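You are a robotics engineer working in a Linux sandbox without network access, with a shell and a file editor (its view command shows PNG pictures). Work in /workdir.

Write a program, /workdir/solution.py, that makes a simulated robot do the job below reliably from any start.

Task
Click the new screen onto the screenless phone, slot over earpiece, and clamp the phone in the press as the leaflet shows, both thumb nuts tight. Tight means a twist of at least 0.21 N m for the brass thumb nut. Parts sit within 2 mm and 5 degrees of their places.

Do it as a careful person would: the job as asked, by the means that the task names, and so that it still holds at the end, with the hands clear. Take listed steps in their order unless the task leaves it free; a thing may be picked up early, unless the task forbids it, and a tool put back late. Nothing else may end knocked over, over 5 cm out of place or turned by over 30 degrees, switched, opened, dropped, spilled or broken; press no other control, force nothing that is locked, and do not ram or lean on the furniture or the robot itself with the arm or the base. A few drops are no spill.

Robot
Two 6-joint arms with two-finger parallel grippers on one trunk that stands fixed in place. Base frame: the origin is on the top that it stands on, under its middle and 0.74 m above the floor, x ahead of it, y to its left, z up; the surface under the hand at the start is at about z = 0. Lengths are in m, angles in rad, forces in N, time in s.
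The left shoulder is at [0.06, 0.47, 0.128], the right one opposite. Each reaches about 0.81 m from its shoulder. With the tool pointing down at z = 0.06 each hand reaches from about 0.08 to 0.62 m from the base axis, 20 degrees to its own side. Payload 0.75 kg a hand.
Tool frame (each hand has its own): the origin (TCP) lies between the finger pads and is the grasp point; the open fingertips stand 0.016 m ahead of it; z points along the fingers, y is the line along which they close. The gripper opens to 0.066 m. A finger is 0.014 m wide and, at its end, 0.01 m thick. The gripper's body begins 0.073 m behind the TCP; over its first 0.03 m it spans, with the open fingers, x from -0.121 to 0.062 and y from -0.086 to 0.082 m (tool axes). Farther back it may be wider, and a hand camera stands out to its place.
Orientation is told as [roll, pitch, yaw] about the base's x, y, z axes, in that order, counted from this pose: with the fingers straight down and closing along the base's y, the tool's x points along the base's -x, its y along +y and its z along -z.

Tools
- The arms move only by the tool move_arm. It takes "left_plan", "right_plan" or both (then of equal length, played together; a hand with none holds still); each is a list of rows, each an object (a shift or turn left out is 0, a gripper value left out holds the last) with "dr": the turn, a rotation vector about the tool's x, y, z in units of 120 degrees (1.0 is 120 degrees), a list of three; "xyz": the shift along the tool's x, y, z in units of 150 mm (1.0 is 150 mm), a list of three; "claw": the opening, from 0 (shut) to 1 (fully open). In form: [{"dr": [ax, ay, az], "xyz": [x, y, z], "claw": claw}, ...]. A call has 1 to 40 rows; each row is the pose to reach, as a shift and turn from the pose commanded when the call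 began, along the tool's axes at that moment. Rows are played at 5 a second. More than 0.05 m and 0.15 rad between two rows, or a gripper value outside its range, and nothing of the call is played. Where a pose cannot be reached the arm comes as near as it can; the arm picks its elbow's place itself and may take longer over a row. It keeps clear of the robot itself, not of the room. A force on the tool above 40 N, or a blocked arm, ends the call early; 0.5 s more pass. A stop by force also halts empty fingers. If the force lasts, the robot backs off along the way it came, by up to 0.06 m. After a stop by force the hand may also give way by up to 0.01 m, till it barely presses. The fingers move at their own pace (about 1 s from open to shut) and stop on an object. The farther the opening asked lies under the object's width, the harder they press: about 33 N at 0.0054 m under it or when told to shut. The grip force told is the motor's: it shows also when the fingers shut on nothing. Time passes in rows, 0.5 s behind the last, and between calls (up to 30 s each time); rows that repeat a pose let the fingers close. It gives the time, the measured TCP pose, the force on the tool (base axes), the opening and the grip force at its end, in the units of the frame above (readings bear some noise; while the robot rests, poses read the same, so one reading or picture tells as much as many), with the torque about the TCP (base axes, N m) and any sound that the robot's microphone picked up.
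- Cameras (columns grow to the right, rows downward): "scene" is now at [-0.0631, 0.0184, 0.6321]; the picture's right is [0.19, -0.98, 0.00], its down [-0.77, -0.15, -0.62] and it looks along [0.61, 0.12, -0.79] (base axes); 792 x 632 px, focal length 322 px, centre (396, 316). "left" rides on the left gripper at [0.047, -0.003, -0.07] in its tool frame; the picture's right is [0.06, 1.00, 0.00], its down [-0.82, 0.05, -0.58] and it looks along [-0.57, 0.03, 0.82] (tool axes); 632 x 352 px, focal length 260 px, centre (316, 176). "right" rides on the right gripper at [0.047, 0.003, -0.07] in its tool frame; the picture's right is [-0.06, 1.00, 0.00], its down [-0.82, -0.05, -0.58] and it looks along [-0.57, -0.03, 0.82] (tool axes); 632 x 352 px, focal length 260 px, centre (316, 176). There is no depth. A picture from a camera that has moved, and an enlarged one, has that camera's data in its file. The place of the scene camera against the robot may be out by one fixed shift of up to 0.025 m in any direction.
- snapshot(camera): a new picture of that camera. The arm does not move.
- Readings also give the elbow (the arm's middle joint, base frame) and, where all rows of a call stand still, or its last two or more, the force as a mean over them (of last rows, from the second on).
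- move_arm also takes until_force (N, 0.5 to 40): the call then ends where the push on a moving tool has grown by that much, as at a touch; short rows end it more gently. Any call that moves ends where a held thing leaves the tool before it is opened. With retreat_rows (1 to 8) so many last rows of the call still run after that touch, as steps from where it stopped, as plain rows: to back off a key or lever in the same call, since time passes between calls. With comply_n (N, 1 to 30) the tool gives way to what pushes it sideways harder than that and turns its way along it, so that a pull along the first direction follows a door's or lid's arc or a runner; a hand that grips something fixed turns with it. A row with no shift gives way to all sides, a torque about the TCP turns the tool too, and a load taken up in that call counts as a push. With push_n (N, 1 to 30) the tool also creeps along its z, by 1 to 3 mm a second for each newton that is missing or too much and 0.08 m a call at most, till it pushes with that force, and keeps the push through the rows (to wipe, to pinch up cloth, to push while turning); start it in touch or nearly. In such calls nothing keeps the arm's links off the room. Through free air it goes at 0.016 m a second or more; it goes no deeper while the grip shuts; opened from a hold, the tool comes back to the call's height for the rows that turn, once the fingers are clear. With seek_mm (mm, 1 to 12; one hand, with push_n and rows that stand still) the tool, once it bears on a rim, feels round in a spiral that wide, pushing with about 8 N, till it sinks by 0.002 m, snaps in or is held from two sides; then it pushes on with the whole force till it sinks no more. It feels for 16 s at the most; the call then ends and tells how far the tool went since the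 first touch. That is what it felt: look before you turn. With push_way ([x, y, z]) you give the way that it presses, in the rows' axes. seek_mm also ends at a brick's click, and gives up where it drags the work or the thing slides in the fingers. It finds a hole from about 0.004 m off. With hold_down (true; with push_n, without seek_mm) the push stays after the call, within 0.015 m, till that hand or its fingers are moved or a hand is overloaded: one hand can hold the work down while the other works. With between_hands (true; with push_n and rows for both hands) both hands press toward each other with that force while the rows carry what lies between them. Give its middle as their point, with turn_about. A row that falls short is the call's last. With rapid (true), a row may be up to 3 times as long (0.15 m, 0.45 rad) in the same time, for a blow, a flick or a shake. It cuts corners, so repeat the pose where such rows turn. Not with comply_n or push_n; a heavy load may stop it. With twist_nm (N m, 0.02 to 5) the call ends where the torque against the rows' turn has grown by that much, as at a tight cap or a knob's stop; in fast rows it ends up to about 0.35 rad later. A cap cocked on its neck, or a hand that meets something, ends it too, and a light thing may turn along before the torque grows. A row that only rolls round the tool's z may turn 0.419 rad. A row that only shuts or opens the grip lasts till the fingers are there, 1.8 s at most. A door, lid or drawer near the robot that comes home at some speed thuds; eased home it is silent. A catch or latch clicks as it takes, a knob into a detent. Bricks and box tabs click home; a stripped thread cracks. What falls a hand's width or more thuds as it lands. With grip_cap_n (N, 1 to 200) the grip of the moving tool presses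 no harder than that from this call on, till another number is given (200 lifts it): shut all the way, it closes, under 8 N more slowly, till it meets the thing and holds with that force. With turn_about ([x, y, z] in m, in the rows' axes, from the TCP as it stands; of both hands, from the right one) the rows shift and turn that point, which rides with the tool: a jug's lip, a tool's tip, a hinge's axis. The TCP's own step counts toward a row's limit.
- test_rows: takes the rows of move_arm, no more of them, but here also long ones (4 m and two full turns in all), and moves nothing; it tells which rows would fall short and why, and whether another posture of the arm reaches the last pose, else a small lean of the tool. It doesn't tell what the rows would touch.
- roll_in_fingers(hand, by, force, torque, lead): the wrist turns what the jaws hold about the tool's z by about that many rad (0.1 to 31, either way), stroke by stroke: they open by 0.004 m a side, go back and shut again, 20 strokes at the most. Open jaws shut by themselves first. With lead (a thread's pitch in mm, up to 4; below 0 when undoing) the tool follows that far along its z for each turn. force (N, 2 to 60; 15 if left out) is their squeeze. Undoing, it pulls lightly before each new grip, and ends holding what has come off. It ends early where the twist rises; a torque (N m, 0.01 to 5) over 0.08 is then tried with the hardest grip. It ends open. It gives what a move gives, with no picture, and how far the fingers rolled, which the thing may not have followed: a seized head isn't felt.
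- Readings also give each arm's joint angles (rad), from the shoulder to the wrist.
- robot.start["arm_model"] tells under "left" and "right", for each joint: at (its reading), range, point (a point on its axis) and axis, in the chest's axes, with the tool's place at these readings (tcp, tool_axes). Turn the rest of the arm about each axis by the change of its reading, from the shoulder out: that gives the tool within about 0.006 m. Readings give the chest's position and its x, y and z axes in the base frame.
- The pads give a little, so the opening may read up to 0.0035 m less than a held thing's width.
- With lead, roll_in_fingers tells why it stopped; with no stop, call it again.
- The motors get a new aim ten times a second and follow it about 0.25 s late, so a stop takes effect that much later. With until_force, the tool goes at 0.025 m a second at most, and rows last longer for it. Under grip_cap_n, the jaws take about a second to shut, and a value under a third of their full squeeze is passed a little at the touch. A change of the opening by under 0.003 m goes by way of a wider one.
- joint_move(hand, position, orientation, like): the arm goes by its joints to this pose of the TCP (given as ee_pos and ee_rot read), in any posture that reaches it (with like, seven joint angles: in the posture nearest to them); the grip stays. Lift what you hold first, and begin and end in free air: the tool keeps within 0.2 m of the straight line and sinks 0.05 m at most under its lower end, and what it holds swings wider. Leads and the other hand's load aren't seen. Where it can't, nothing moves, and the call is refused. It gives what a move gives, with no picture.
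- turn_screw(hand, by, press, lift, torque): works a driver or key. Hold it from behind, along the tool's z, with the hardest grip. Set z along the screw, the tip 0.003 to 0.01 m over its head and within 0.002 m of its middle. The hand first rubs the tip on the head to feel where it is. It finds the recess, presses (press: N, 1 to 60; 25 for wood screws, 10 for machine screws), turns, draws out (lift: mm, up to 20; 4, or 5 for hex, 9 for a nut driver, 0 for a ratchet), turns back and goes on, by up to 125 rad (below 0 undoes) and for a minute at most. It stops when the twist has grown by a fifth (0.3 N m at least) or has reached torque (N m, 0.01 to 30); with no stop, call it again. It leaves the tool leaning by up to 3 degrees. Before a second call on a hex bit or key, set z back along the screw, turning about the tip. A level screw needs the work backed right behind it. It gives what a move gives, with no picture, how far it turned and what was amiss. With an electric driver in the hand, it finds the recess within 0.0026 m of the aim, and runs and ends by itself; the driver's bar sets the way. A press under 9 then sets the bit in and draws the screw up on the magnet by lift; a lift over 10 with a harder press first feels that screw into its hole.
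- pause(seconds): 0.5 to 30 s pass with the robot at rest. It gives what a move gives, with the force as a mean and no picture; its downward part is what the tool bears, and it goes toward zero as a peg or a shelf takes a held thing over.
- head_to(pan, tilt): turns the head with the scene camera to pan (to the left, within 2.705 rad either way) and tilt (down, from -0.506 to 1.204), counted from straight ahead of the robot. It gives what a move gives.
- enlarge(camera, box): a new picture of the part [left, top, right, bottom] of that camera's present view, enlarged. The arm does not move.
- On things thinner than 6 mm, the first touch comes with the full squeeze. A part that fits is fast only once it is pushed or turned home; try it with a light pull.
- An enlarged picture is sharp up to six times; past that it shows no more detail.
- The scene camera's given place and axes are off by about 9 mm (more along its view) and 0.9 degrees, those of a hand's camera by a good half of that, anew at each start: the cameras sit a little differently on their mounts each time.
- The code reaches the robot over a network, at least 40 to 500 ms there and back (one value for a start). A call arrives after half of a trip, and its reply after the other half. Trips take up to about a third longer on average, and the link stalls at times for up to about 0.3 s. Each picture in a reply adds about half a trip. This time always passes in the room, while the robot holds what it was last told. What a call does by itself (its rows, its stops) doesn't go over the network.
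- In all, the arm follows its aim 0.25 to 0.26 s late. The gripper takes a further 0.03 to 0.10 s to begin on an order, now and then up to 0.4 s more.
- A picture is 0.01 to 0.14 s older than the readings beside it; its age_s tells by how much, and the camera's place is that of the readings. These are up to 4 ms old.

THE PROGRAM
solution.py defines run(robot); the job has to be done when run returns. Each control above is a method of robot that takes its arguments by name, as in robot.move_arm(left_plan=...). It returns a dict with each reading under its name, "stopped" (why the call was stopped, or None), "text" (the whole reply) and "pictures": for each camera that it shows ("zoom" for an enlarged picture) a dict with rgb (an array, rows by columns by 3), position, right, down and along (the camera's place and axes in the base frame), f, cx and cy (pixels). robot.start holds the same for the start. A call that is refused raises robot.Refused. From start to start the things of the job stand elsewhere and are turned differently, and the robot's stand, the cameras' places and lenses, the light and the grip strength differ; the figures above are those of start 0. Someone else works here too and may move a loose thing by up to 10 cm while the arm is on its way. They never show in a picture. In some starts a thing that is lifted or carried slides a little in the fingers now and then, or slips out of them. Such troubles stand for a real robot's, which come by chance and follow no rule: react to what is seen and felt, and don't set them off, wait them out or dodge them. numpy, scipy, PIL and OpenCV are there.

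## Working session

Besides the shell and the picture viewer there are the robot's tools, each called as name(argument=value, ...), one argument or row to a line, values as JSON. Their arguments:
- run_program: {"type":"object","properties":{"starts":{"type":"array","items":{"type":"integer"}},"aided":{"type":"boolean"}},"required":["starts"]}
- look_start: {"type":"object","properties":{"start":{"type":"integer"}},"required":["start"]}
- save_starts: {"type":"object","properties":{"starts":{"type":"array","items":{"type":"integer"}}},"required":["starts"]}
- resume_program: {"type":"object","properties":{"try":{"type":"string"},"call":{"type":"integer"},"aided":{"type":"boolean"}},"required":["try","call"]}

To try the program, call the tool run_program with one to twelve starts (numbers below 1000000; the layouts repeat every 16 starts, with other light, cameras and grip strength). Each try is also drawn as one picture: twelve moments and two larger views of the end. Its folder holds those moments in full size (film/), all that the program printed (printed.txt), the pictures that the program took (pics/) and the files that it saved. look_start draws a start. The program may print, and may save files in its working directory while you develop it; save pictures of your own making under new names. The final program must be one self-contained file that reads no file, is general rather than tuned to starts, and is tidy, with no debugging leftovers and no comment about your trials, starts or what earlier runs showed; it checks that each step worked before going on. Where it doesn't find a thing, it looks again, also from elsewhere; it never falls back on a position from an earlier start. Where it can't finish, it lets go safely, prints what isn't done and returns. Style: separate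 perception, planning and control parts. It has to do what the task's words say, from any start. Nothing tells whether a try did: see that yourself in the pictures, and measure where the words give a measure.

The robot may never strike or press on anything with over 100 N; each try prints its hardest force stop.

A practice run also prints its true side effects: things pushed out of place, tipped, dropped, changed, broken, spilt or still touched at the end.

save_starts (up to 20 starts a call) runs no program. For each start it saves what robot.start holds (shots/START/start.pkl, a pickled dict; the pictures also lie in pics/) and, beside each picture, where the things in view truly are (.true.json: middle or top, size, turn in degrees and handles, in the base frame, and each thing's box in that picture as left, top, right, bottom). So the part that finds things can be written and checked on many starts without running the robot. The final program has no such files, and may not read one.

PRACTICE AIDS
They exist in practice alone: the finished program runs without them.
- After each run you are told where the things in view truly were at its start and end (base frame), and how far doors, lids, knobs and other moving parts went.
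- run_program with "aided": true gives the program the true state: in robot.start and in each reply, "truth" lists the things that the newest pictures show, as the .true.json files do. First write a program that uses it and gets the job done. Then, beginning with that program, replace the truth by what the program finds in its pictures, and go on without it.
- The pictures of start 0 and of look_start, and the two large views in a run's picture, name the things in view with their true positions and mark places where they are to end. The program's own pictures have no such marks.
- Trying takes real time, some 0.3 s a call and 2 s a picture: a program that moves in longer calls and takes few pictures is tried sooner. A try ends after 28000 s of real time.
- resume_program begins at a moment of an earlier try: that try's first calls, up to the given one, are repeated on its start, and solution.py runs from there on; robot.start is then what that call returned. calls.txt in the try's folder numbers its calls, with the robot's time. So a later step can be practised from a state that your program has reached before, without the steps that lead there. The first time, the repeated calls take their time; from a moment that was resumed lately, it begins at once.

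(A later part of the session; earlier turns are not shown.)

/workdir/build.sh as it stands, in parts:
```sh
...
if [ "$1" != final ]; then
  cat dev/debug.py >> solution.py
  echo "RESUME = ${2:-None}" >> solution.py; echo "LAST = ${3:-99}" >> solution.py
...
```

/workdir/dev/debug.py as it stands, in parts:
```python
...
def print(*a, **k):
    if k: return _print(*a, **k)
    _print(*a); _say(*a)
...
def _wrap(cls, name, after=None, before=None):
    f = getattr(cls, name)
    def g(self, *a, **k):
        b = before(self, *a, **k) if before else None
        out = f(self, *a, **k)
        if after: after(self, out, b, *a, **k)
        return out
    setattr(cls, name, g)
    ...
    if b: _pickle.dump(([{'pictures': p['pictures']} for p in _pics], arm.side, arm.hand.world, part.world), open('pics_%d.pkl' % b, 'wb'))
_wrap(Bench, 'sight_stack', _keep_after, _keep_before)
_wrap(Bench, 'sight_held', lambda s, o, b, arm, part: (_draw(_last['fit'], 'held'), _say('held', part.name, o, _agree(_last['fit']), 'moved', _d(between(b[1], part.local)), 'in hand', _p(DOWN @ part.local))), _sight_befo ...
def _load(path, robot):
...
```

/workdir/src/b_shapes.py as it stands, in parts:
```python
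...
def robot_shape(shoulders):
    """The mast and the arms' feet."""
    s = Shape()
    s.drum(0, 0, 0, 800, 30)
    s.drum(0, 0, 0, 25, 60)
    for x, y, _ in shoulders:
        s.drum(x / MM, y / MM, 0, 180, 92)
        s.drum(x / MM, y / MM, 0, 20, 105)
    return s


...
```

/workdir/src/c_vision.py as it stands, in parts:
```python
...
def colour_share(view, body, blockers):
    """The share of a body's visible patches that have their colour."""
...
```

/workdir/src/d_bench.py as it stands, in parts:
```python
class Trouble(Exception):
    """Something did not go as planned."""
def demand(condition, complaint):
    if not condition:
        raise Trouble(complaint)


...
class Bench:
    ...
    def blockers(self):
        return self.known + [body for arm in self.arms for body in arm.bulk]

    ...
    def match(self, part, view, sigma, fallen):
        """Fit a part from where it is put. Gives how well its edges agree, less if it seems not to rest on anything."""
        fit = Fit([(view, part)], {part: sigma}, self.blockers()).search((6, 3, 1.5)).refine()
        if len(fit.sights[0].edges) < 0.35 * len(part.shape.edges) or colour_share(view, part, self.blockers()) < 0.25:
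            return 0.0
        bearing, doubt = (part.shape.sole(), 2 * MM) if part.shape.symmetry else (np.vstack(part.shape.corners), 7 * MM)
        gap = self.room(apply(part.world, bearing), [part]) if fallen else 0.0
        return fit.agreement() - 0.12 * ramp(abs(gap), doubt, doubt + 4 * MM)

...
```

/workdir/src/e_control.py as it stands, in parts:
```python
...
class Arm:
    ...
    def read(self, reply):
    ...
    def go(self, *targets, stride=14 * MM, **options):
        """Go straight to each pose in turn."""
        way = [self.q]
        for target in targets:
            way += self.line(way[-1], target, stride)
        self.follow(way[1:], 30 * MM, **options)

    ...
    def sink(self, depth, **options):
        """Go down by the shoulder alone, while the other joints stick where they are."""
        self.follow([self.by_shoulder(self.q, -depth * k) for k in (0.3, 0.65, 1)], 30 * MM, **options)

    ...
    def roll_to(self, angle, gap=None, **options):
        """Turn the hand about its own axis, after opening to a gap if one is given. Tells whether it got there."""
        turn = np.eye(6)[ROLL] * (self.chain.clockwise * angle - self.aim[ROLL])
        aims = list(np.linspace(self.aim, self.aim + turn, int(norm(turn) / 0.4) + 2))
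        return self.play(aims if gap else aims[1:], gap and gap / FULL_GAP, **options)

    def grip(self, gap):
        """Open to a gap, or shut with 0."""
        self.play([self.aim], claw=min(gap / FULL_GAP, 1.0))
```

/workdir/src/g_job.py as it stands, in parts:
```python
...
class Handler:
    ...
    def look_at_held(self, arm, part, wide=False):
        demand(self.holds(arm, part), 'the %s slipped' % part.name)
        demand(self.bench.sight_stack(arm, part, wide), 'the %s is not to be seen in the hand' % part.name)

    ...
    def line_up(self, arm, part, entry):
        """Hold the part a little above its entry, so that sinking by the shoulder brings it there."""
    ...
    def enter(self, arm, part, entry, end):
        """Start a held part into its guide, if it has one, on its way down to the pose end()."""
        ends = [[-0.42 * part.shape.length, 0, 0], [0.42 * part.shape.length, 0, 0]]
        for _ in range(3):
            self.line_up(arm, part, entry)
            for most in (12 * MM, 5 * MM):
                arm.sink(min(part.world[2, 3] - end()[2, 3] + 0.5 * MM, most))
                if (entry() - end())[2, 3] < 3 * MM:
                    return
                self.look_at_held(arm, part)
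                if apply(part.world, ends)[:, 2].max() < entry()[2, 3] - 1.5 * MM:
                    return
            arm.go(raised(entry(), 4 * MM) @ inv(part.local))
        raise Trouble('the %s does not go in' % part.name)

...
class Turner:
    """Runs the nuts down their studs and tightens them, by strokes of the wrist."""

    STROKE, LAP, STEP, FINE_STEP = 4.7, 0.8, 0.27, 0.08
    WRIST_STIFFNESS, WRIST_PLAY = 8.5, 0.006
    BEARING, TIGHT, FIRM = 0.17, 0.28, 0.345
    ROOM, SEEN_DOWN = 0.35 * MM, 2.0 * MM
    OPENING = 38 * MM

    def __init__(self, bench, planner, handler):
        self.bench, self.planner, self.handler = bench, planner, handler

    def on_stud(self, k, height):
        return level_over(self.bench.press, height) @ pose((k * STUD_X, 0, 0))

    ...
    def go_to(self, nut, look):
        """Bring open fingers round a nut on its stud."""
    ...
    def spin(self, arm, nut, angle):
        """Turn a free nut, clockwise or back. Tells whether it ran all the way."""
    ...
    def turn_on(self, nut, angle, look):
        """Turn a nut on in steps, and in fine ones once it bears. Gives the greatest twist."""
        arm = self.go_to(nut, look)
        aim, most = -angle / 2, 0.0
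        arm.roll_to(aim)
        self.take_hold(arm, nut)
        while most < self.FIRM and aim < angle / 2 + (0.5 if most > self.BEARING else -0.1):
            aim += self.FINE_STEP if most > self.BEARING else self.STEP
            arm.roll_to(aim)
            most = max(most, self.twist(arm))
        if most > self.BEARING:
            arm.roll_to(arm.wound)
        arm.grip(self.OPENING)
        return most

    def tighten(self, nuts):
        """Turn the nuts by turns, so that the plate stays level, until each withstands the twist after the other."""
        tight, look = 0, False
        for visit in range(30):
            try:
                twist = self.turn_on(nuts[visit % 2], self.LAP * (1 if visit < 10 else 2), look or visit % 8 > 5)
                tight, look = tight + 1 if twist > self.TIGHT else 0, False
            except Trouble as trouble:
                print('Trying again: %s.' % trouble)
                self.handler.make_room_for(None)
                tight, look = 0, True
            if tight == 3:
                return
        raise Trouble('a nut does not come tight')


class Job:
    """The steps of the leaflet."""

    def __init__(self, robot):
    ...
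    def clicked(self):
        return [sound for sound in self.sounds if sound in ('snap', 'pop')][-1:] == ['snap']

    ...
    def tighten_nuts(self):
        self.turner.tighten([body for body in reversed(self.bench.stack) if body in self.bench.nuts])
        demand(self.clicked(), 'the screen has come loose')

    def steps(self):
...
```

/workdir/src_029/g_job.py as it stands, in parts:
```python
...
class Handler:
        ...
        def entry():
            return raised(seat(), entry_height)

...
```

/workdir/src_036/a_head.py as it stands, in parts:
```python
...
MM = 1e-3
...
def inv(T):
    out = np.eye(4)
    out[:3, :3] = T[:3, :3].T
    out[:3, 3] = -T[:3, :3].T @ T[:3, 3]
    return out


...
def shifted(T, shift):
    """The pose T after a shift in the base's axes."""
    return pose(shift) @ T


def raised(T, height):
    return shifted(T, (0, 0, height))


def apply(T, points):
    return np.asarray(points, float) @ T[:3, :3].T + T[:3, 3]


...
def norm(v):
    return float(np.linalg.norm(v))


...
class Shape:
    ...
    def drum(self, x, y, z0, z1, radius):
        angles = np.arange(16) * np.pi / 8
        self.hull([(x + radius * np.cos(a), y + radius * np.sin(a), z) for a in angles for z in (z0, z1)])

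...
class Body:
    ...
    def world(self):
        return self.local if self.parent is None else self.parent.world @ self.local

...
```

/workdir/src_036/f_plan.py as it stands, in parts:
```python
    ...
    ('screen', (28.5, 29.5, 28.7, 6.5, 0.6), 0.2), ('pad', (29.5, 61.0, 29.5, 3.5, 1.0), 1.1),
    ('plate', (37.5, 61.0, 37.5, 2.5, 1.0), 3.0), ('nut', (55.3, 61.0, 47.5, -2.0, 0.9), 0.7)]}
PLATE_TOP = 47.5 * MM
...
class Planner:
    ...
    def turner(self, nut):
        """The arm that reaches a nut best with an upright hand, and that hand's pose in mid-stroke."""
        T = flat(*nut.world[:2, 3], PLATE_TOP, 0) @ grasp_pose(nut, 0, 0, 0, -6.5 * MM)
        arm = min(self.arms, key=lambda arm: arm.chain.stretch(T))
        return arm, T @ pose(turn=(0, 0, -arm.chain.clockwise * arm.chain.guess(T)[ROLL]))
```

```bash
cd /workdir; cp -r src src_038; head -5 runs/038_start13/calls.txt | cut -c1-200; python3 - <<'EOF'
import re
def sub(path, a, b):
    s=open(path).read(); assert s.count(a)==1,(path,a,s.count(a)); open(path,'w').write(s.replace(a,b))
sub('src/b_shapes.py','s.drum(0, 0, 0, 800, 30)','s.drum(0, 0, 0, 250, 30)')
sub('src/b_shapes.py','"""The mast and the arms\' feet."""','"""The feet of the mast and of the arms."""')
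sub('src/f_plan.py',"('nut', (55.3,","('nut', (55.0,")
sub('src/d_bench.py','''        if len(fit.sights[0].edges) < 0.35 * len(part.shape.edges) or colour_share(view, part, self.blockers()) < 0.25:
            return 0.0
''','''        least = 0.5 if part in self.nuts and view.camera is not self.scene else 0.35
        if len(fit.sights[0].edges) < least * len(part.shape.edges) or colour_share(view, part, self.blockers()) < 0.25:
            return 0.0
        if part in self.nuts and any(norm((part.world - nut.world)[:2, 3]) < 26 * MM for nut in self.nuts if nut in self.known):
            return 0.0
''')
sub('src/g_job.py','''        """Start a held part into its guide, if it has one, on its way down to the pose end()."""
        ends = [[-0.42 * part.shape.length, 0, 0], [0.42 * part.shape.length, 0, 0]]
        for _ in range(3):
            self.line_up(arm, part, entry)
            for most in (12 * MM, 5 * MM):
                arm.sink(min(part.world[2, 3] - end()[2, 3] + 0.5 * MM, most))
                if (entry() - end())[2, 3] < 3 * MM:
                    return
                self.look_at_held(arm, part)
                if apply(part.world, ends)[:, 2].max() < entry()[2, 3] - 1.5 * MM:
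                    return
            arm.go(raised(entry(), 4 * MM) @ inv(part.local))
''','''        """Start a held part into its guide, if it has one, on its way down to the pose end(). After a miss, aim against it."""
        ends, lead = [[-0.42 * part.shape.length, 0, 0], [0.42 * part.shape.length, 0, 0]], np.zeros(3)
        for _ in range(4):
            self.line_up(arm, part, lambda: shifted(entry(), lead))
            misses = []
            for most in (12 * MM, 5 * MM):
                arm.sink(min(part.world[2, 3] - end()[2, 3] + 0.5 * MM, most))
                if (entry() - end())[2, 3] < 3 * MM:
                    return
                self.look_at_held(arm, part)
                if apply(part.world, ends)[:, 2].max() < entry()[2, 3] - 1.5 * MM:
                    return
                misses.append((part.world - entry())[:3, 3] * (1, 1, 0))
            lead = np.clip(lead - 0.6 * misses[0], -1 * MM, 1 * MM)
            arm.go(shifted(entry(), lead + (0, 0, 4 * MM)) @ inv(part.local))
''')
sub('src/g_job.py','''    STROKE, LAP, STEP, FINE_STEP = 4.7, 0.8, 0.27, 0.08''','''    STROKE, STEP, FINE_STEP = 4.7, 0.27, 0.08
    LAPS = [0.4] + 11 * [0.8] + 20 * [1.6]''')
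sub('src/g_job.py','ROOM, SEEN_DOWN = 0.35 * MM','ROOM, SEEN_DOWN = 0.33 * MM')
sub('src/g_job.py','''            aim += self.FINE_STEP if most > self.BEARING else self.STEP
''','''            aim += self.FINE_STEP if most > self.BEARING else min(self.STEP, angle / 2 - aim)
''')
sub('src/g_job.py','''        for visit in range(30):
            try:
                twist = self.turn_on(nuts[visit % 2], self.LAP * (1 if visit < 10 else 2), look or visit % 8 > 5)
''','''        for visit, lap in enumerate(self.LAPS):
            try:
                twist = self.turn_on(nuts[visit % 2], lap, look or visit % 12 > 9)
''')
sub('src/g_job.py','''        raise Trouble('a nut does not come tight')
''','''        raise Trouble('a nut does not come tight')

    def loosen(self, nuts):
        for nut in 2 * nuts:
            self.spin(self.go_to(nut, look=False), nut, -1.2)
''')
sub('src/g_job.py','''        self.turner.tighten([body for body in reversed(self.bench.stack) if body in self.bench.nuts])
        demand(self.clicked(), 'the screen has come loose')
''','''        """Uneven pressure can unclick the screen. Then it is pressed on anew."""
        nuts = [body for body in reversed(self.bench.stack) if body in self.bench.nuts]
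        self.turner.tighten(nuts)
        for _ in range(2):
            if not self.clicked():
                print('Trying again: the screen has come loose.')
                self.turner.loosen(nuts)
                self.turner.tighten(nuts[::-1])
        demand(self.clicked(), 'the screen has come loose')
''')
EOF
sed -n '/def spin/,/return free/p' src/g_job.py; sed -n 1,120p src/a_head.py
```

```text
1 3.0 s joint_move
2 5.2 s joint_move
3 5.4 s snapshot
4 6.5 s enlarge
5 8.5 s enlarge
    def spin(self, arm, nut, angle):
        """Turn a free nut, clockwise or back. Tells whether it ran all the way."""
        count = int(np.ceil(abs(angle) / self.STROKE))
        end, free = angle / count / 2, True
        for _ in range(count):
            if free:
                arm.roll_to(-end, self.OPENING)
                self.centre_on(arm, nut, 1.3 * MM)
                self.take_hold(arm, nut)
                free = arm.roll_to(end, twist_nm=0.2)
                nut.local = raised(nut.local, -(arm.wound + end) * THREAD_LEAD)
        arm.roll_to(0, self.OPENING)
        return free
"""Fit a new screen to a phone and clamp it in the screen press.

The program has four parts: geometry (poses and the shapes of the things),
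perception (finding those shapes in pictures), control (moving the soft arms
precisely) and planning (grasps and the steps of the leaflet).
"""
import re
from collections import namedtuple
from functools import partial
from itertools import product

import cv2
import numpy as np
from scipy.spatial import ConvexHull
from scipy.spatial.transform import Rotation

MM = 1e-3
DEG = np.pi / 180


# =============================================================================
# Geometry
# =============================================================================

def pose(position=(0, 0, 0), turn=(0, 0, 0)):
    """A 4 x 4 pose from a position and a rotation vector."""
    T = np.eye(4)
    T[:3, :3] = cv2.Rodrigues(np.array(turn, float))[0]
    T[:3, 3] = position
    return T


def inv(T):
    out = np.eye(4)
    out[:3, :3] = T[:3, :3].T
    out[:3, 3] = -T[:3, :3].T @ T[:3, 3]
    return out


def between(A, B):
    """Shift and turn (six numbers) from pose A to pose B, in A's axes."""
    D = inv(A) @ B
    return np.r_[D[:3, 3], Rotation.from_matrix(D[:3, :3]).as_rotvec()]


def moved(T, step):
    """The pose T after a shift and turn in its own axes."""
    return T @ pose(step[:3], step[3:])


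def shifted(T, shift):
    """The pose T after a shift in the base's axes."""
    return pose(shift) @ T


def raised(T, height):
    return shifted(T, (0, 0, height))


def apply(T, points):
    return np.asarray(points, float) @ T[:3, :3].T + T[:3, 3]


def flat(x, y, z, yaw):
    return pose((x, y, z), (0, 0, yaw))


def yaw_of(T):
    return np.arctan2(T[1, 0], T[0, 0])


def tilt_of(T):
    return np.arccos(np.clip(T[2, 2], -1, 1))


def wrap(angle):
    return (angle + np.pi) % (2 * np.pi) - np.pi


def norm(v):
    return float(np.linalg.norm(v))


def spread(xy, z, tilt, yaw):
    """Standard deviations of a pose, given in mm and degrees."""
    return np.array([xy * MM, xy * MM, z * MM, tilt * DEG, tilt * DEG, yaw * DEG])


ANY = (0, 0, 0)
LIGHTER = (0.58, 0.58, 0.58)
DARKER = (-0.58, -0.58, -0.58)
BLUER = (-0.7, 0, 0.7)
LESS_RED = (-0.8, 0.6, 0)
REDDER = (1, 0, 0)


class Shape:
    """What a camera can see of a thing. Sizes are given in mm and kept in m.

    Edges are points with a tangent. Their contrast is the change of colour
    from the left of the tangent to its right, or ANY. Rods are upright
    cylinders, whose outline depends on the view. Solids hide what is behind
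    them. Patches (class, weight, x0, x1, y0, y1) tell the colours from above.
    """

    def __init__(self, length=0.0, width=0.0, top=0.0, symmetry=np.pi):
        self.length, self.width, self.top = length * MM, width * MM, top * MM
        self.symmetry = symmetry
        self.edges = np.zeros((0, 10))
        self.rods = []
        self.solids = []
        self.corners = []
        self.patches = []

    def _add(self, points, tangents, contrast, weight):
        rest = np.tile(np.r_[contrast, weight], (len(points), 1))
        self.edges = np.vstack([self.edges, np.c_[points * MM, tangents, rest]])

    def line(self, a, b, count, contrast=ANY, weight=1.0):
        a, b = np.array(a, float), np.array(b, float)
```

```bash
cd /workdir; python3 - <<'EOF'
def sub(path, a, b):
    s=open(path).read(); assert s.count(a)==1,(path,a,s.count(a)); open(path,'w').write(s.replace(a,b))
sub('src/g_job.py','arm.roll_to(end, twist_nm=0.2)','arm.roll_to(end, twist_nm=0.2 if angle > 0 else 0.7)')
sub('src/g_job.py','''Gives the greatest twist."""
        arm = self.go_to(nut, look)
        aim, most = -angle / 2, 0.0''','''Gives the last twist."""
        arm = self.go_to(nut, look)
        aim, twist, most = -angle / 2, 0.0, 0.0''')
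sub('src/g_job.py','''            most = max(most, self.twist(arm))
''','''            twist = self.twist(arm)
            most = max(most, twist)
''')
sub('src/g_job.py','''        arm.grip(self.OPENING)
        return most
''','''        arm.grip(self.OPENING)
        return twist
''')
s=open('dev/debug.py').read()
s=s.replace("_wrap(Bench, 'sight_stack', _keep_after, _keep_before)\n","")
open('dev/debug.py','w').write(s)
EOF
./build.sh dev None 99; nproc; df -h /workdir | tail -1
```

```text
2420 solution.py
2
/dev/vda        252G  4.3G   77G   6% /
```

run_program(
  starts=[112,113,114,115,116,117,104,108],
)

```text
start 112: the program ran to its end; ended at 649 s after 380 calls; force stops 0; side effects: none; picture: runs/040_start112/film.png
truly, at the start (base frame, m): green phone mould middle [0.169, 0.252, 0.014], turned -137.0 degrees; screenless pink phone middle [0.165, -0.232, 0.018], turned -93.0 degrees; black press pad middle [0.329, 0.379, 0.018], turned -95.0 degrees; red pressure plate middle [0.411, 0.371, 0.019], turned -95.0 degrees; new white screen middle [0.251, -0.236, 0.015], turned -93.0 degrees; brass thumb nut middle [0.141, 0.04, 0.008], turned 117.0 degrees; brass thumb nut middle [0.447, -0.216, 0.008], turned 65.0 degrees; grey press mat middle [0.327, 0.379, 0.007], turned -95.0 degrees; grey screen mat middle [0.242, -0.258, 0.007], turned -93.0 degrees; screen press leaflet middle [0.639, 0.113, 0.133], turned -84.0 degrees
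truly, at the end (base frame, m): green phone mould middle [0.32, 0.06, 0.02], turned -90.0 degrees; screenless pink phone middle [0.319, 0.06, 0.025], turned -90.0 degrees; black press pad middle [0.32, 0.06, 0.033], turned -90.0 degrees; red pressure plate middle [0.32, 0.06, 0.042], turned -90.0 degrees; new white screen middle [0.319, 0.06, 0.028], turned -90.0 degrees; brass thumb nut middle [0.32, 0.144, 0.055], turned 55.0 degrees; brass thumb nut middle [0.32, -0.024, 0.055], turned -116.0 degrees; grey press mat middle [0.327, 0.379, 0.007], turned -95.0 degrees; grey screen mat middle [0.242, -0.258, 0.007], turned -93.0 degrees
Trying again: the left arm was stopped in row 8 (left hand): the held thing left the tool.
SOUNDS ['snap'] calls 380 real 896

start 113: the program ran to its end; ended at 703 s after 364 calls; force stops 0; side effects: none; picture: runs/040_start113/film.png
truly, at the start (base frame, m): green phone mould middle [0.186, 0.068, 0.006], turned 131.0 degrees; screenless pink phone middle [0.263, -0.263, 0.018], turned -93.0 degrees; black press pad middle [0.241, 0.3, 0.018], turned -92.0 degrees; red pressure plate middle [0.323, 0.297, 0.019], turned -92.0 degrees; new white screen middle [0.348, -0.268, 0.015], turned -93.0 degrees; brass thumb nut middle [0.072, -0.18, 0.008], turned -164.0 degrees; brass thumb nut middle [0.252, -0.158, 0.008], turned 43.0 degrees; grey screen mat middle [0.339, -0.29, 0.007], turned -93.0 degrees; screen press leaflet middle [0.57, 0.109, 0.133], turned -101.0 degrees; grey press mat middle [0.239, 0.3, 0.007], turned -92.0 degrees
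truly, at the end (base frame, m): green phone mould middle [0.32, 0.009, 0.02], turned 90.0 degrees; screenless pink phone middle [0.319, 0.009, 0.025], turned -90.0 degrees; black press pad middle [0.321, 0.009, 0.033], turned -90.0 degrees; red pressure plate middle [0.321, 0.009, 0.042], turned -90.0 degrees; new white screen middle [0.319, 0.009, 0.029], turned -90.0 degrees; brass thumb nut middle [0.32, 0.094, 0.055], turned 121.0 degrees; brass thumb nut middle [0.32, -0.074, 0.055], turned -23.0 degrees; grey press mat middle [0.239, 0.3, 0.007], turned -92.0 degrees; grey screen mat middle [0.339, -0.29, 0.007], turned -93.0 degrees
SOUNDS ['snap', 'pop', 'snap'] calls 364 real 945

start 114: the program ran to its end; ended at 547 s after 351 calls; force stops 0; side effects: none; picture: runs/040_start114/film.png
truly, at the start (base frame, m): green phone mould middle [0.211, -0.03, 0.018], turned -68.0 degrees; screenless pink phone middle [0.233, -0.391, 0.018], turned -75.0 degrees; black press pad middle [0.292, 0.243, 0.018], turned -113.0 degrees; red pressure plate middle [0.367, 0.211, 0.019], turned -113.0 degrees; new white screen middle [0.316, -0.369, 0.015], turned -75.0 degrees; brass thumb nut middle [0.046, -0.282, 0.008], turned -72.0 degrees; brass thumb nut middle [0.418, -0.119, 0.008], turned -144.0 degrees; grey press mat middle [0.29, 0.244, 0.007], turned -113.0 degrees; grey screen mat middle [0.314, -0.393, 0.007], turned -75.0 degrees; screen press leaflet middle [0.606, -0.125, 0.133], turned -92.0 degrees
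truly, at the end (base frame, m): green phone mould middle [0.27, -0.089, 0.02], turned -90.0 degrees; screenless pink phone middle [0.269, -0.089, 0.025], turned -90.0 degrees; black press pad middle [0.27, -0.09, 0.033], turned -90.0 degrees; red pressure plate middle [0.27, -0.091, 0.042], turned -90.0 degrees; new white screen middle [0.269, -0.089, 0.028], turned -90.0 degrees; brass thumb nut middle [0.27, -0.174, 0.055], turned 177.0 degrees; brass thumb nut middle [0.27, -0.006, 0.055], turned -178.0 degrees; grey screen mat middle [0.314, -0.393, 0.007], turned -75.0 degrees; grey press mat middle [0.29, 0.244, 0.007], turned -113.0 degrees
SOUNDS ['snap'] calls 351 real 819

start 115: the program ran to its end; ended at 794 s after 436 calls; force stops 0; side effects: none; picture: runs/040_start115/film.png
truly, at the start (base frame, m): green phone mould middle [0.075, 0.223, 0.006], turned -112.0 degrees; screenless pink phone middle [0.271, -0.11, 0.018], turned -95.0 degrees; black press pad middle [0.392, 0.444, 0.018], turned -90.0 degrees; red pressure plate middle [0.474, 0.443, 0.019], turned -90.0 degrees; new white screen middle [0.357, -0.116, 0.015], turned -95.0 degrees; brass thumb nut middle [0.113, 0.078, 0.008], turned -27.0 degrees; brass thumb nut middle [0.351, -0.217, 0.012], turned -169.0 degrees; grey screen mat middle [0.347, -0.138, 0.007], turned -95.0 degrees; grey press mat middle [0.39, 0.444, 0.007], turned -90.0 degrees; screen press leaflet middle [0.635, 0.201, 0.133], turned -91.0 degrees
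truly, at the end (base frame, m): green phone mould middle [0.321, 0.16, 0.02], turned -90.0 degrees; screenless pink phone middle [0.32, 0.16, 0.025], turned -90.0 degrees; black press pad middle [0.32, 0.16, 0.033], turned -90.0 degrees; red pressure plate middle [0.32, 0.16, 0.042], turned -90.0 degrees; new white screen middle [0.32, 0.16, 0.028], turned -90.0 degrees; brass thumb nut middle [0.32, 0.244, 0.055], turned -71.0 degrees; brass thumb nut middle [0.32, 0.076, 0.055], turned 142.0 degrees; grey press mat middle [0.39, 0.444, 0.007], turned -90.0 degrees; grey screen mat middle [0.347, -0.138, 0.007], turned -95.0 degrees; screen press leaflet middle [0.635, 0.201, 0.133], turned -91.0 degrees
Trying again: the screen slipped.
Trying again: the screen is not to be seen in the hand.
Trying again: the nut is not where it was.
SOUNDS ['snap'] calls 436 real 1142

start 116: the program ran to its end; ended at 561 s after 357 calls; force stops 0; side effects: none; picture: runs/040_start116/film.png
truly, at the start (base frame, m): green phone mould middle [0.128, 0.184, 0.006], turned -170.0 degrees; screenless pink phone middle [0.209, -0.165, 0.018], turned -64.0 degrees; black press pad middle [0.344, 0.474, 0.018], turned -72.0 degrees; red pressure plate middle [0.422, 0.5, 0.019], turned -72.0 degrees; new white screen middle [0.286, -0.127, 0.015], turned -64.0 degrees; brass thumb nut middle [0.397, 0.147, 0.008], turned -31.0 degrees; brass thumb nut middle [0.473, 0.085, 0.008], turned -144.0 degrees; grey press mat middle [0.342, 0.474, 0.007], turned -72.0 degrees; screen press leaflet middle [0.645, 0.231, 0.133], turned -93.0 degrees; grey screen mat middle [0.288, -0.15, 0.007], turned -64.0 degrees
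truly, at the end (base frame, m): green phone mould middle [0.321, 0.159, 0.02], turned 90.0 degrees; screenless pink phone middle [0.32, 0.159, 0.026], turned -90.0 degrees; black press pad middle [0.344, 0.474, 0.018], turned -72.0 degrees; red pressure plate middle [0.32, 0.16, 0.035], turned -90.0 degrees; new white screen middle [0.32, 0.159, 0.029], turned -90.0 degrees; brass thumb nut middle [0.32, 0.244, 0.055], turned 59.0 degrees; brass thumb nut middle [0.32, 0.076, 0.055], turned 158.0 degrees; grey press mat middle [0.342, 0.474, 0.007], turned -72.0 degrees; grey screen mat middle [0.288, -0.15, 0.007], turned -64.0 degrees; screen press leaflet middle [0.645, 0.231, 0.133], turned -93.0 degrees
SOUNDS ['snap'] calls 357 real 844

start 117: the program ran to its end; ended at 2271 s after 1500 calls; force stops 0; side effects: none; picture: runs/040_start117/film.png
truly, at the start (base frame, m): green phone mould middle [0.105, 0.168, 0.006], turned -68.0 degrees; screenless pink phone middle [0.29, -0.305, 0.018], turned -83.0 degrees; black press pad middle [0.291, 0.292, 0.018], turned -112.0 degrees; red pressure plate middle [0.367, 0.262, 0.019], turned -112.0 degrees; new white screen middle [0.375, -0.294, 0.015], turned -83.0 degrees; brass thumb nut middle [0.178, -0.062, 0.008], turned 52.0 degrees; brass thumb nut middle [0.466, 0.022, 0.008], turned 164.0 degrees; grey press mat middle [0.289, 0.293, 0.007], turned -112.0 degrees; grey screen mat middle [0.37, -0.317, 0.007], turned -83.0 degrees; screen press leaflet middle [0.647, -0.027, 0.133], turned -95.0 degrees
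truly, at the end (base frame, m): green phone mould middle [0.319, -0.04, 0.02], turned -90.0 degrees; screenless pink phone middle [0.32, -0.04, 0.025], turned -90.0 degrees; black press pad middle [0.32, -0.04, 0.033], turned -90.0 degrees; red pressure plate middle [0.32, -0.04, 0.042], turned -90.0 degrees; new white screen middle [0.32, -0.04, 0.028], turned -90.0 degrees; brass thumb nut middle [0.32, -0.124, 0.055], turned -43.0 degrees; brass thumb nut middle [0.32, 0.044, 0.055], turned -41.0 degrees; grey screen mat middle [0.37, -0.317, 0.007], turned -83.0 degrees; grey press mat middle [0.289, 0.293, 0.007], turned -112.0 degrees
Trying again: the pad is out of reach.
Trying again: the plate is not where it was.
Trying again: the plate is not to be seen in the press.
Trying again: the plate is not to be seen in the press.
Trying again: the nut is not to be seen in the press.
Trying again: the screen has come loose.
Trying again: the screen has come loose.
Traceback (most recent call last):
  File "solution.py", line 2410, in run
    _say('=== step', k, name); step(); _save(job, k + 1)
                               ~~~~^^
  File "solution.py", line 2238, in tighten_nuts
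    demand(self.clicked(), 'the screen has come loose')
    ~~~~~~^^^^^^^^^^^^^^^^^^^^^^^^^^^^^^^^^^^^^^^^^^^^^
  File "solution.py", line 773, in demand
    raise Trouble(complaint)
<run_path>.Trouble: the screen has come loose

SOUNDS ['snap', 'pop', 'snap', 'pop', 'snap', 'pop', 'snap', 'pop', 'snap', 'pop', 'snap', 'pop', 'snap', 'pop', 'snap', 'pop', 'snap', 'pop', 'snap', 'pop', 'snap', 'pop', 'snap', 'pop', 'snap', 'pop', 'snap', 'pop', 'snap', 'pop'] calls 1500 real 3448

start 104: the program ran to its end; ended at 1005 s after 516 calls; force stops 0; side effects: none; picture: runs/040_start104/film.png
truly, at the start (base frame, m): green phone mould middle [0.155, 0.051, 0.006], turned 80.0 degrees; screenless pink phone middle [0.154, -0.227, 0.018], turned -100.0 degrees; black press pad middle [0.268, 0.329, 0.018], turned -89.0 degrees; red pressure plate middle [0.35, 0.33, 0.019], turned -89.0 degrees; new white screen middle [0.239, -0.242, 0.015], turned -100.0 degrees; brass thumb nut middle [0.391, -0.007, 0.008], turned -86.0 degrees; brass thumb nut middle [0.43, 0.07, 0.008], turned -136.0 degrees; grey press mat middle [0.266, 0.329, 0.007], turned -89.0 degrees; screen press leaflet middle [0.602, -0.056, 0.133], turned -87.0 degrees; grey screen mat middle [0.227, -0.263, 0.007], turned -100.0 degrees
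truly, at the end (base frame, m): green phone mould middle [0.269, 0.009, 0.02], turned 90.0 degrees; screenless pink phone middle [0.269, 0.009, 0.025], turned -90.0 degrees; black press pad middle [0.27, 0.011, 0.033], turned -90.0 degrees; red pressure plate middle [0.271, 0.011, 0.042], turned -90.0 degrees; new white screen middle [0.269, 0.009, 0.028], turned -90.0 degrees; brass thumb nut middle [0.27, -0.074, 0.055], turned -155.0 degrees; brass thumb nut middle [0.27, 0.094, 0.055], turned 118.0 degrees; grey press mat middle [0.266, 0.329, 0.007], turned -89.0 degrees; grey screen mat middle [0.227, -0.263, 0.007], turned -100.0 degrees
Trying again: the fingers missed the screen.
Trying again: the fingers missed the screen.
SOUNDS ['snap', 'pop', 'snap', 'pop', 'snap', 'pop', 'snap', 'pop', 'snap'] calls 516 real 1412

start 108: the program ran to its end; ended at 1293 s after 605 calls; force stops 0; side effects: none; picture: runs/040_start108/film.png
truly, at the start (base frame, m): green phone mould middle [0.182, 0.28, 0.014], turned 62.0 degrees; screenless pink phone middle [0.221, -0.282, 0.018], turned -62.0 degrees; black press pad middle [0.318, 0.263, 0.018], turned -107.0 degrees; red pressure plate middle [0.397, 0.239, 0.019], turned -107.0 degrees; new white screen middle [0.297, -0.242, 0.015], turned -62.0 degrees; brass thumb nut middle [0.414, -0.282, 0.012], turned 45.0 degrees; brass thumb nut middle [0.31, -0.342, 0.012], turned 93.0 degrees; grey screen mat middle [0.301, -0.265, 0.007], turned -62.0 degrees; grey press mat middle [0.316, 0.264, 0.007], turned -107.0 degrees; screen press leaflet middle [0.61, 0.027, 0.133], turned -90.0 degrees
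truly, at the end (base frame, m): green phone mould middle [0.269, 0.01, 0.02], turned 90.0 degrees; screenless pink phone middle [0.269, 0.01, 0.025], turned -90.0 degrees; black press pad middle [0.27, 0.009, 0.033], turned -90.0 degrees; red pressure plate middle [0.269, 0.01, 0.042], turned -90.0 degrees; new white screen middle [0.269, 0.01, 0.028], turned -90.0 degrees; brass thumb nut middle [0.27, 0.094, 0.055], turned -141.0 degrees; brass thumb nut middle [0.27, -0.074, 0.055], turned 114.0 degrees; grey screen mat middle [0.301, -0.265, 0.007], turned -62.0 degrees; grey press mat middle [0.316, 0.263, 0.007], turned -107.0 degrees
Trying again: the screen has come loose.
Trying again: the screen has come loose.
Traceback (most recent call last):
  File "solution.py", line 2410, in run
    _say('=== step', k, name); step(); _save(job, k + 1)
                               ~~~~^^
  File "solution.py", line 2238, in tighten_nuts
    demand(self.clicked(), 'the screen has come loose')
    ~~~~~~^^^^^^^^^^^^^^^^^^^^^^^^^^^^^^^^^^^^^^^^^^^^^
  File "solution.py", line 773, in demand
    raise Trouble(complaint)
<run_path>.Trouble: the screen has come loose

SOUNDS ['snap', 'pop', 'snap', 'pop'] calls 605 real 1585
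```

```bash
cd /workdir; ls; ls runs | tail -20; cat dev/brief.sh; wc -l src/*.py
```

```text
build.sh
dev
pics
runs
shots
solution.py
src
src_029
src_031
src_035
src_036
src_038
start0
033_start6
034_start12
034_start7
035_start12
035_start7
036_start10
036_start9
038_start11
038_start13
038_start14
038_start15
039_start14
040_start104
040_start108
040_start112
040_start113
040_start114
040_start115
040_start116
040_start117
#!/bin/bash
# brief.sh run_folder : the main events of a try
grep -E "=== step|Trying|While|Stopped|Trouble|heard|stopped: [a-z]|TURN|SOUNDS| False |plan |Error|FORCED|INSTALLED|INSPECTED|find " runs/$1/log.txt | cut -c1-${2:-170}
   224 src/a_head.py
   168 src/b_shapes.py
   374 src/c_vision.py
   319 src/d_bench.py
   347 src/e_control.py
   255 src/f_plan.py
   580 src/g_job.py
  2267 total
```

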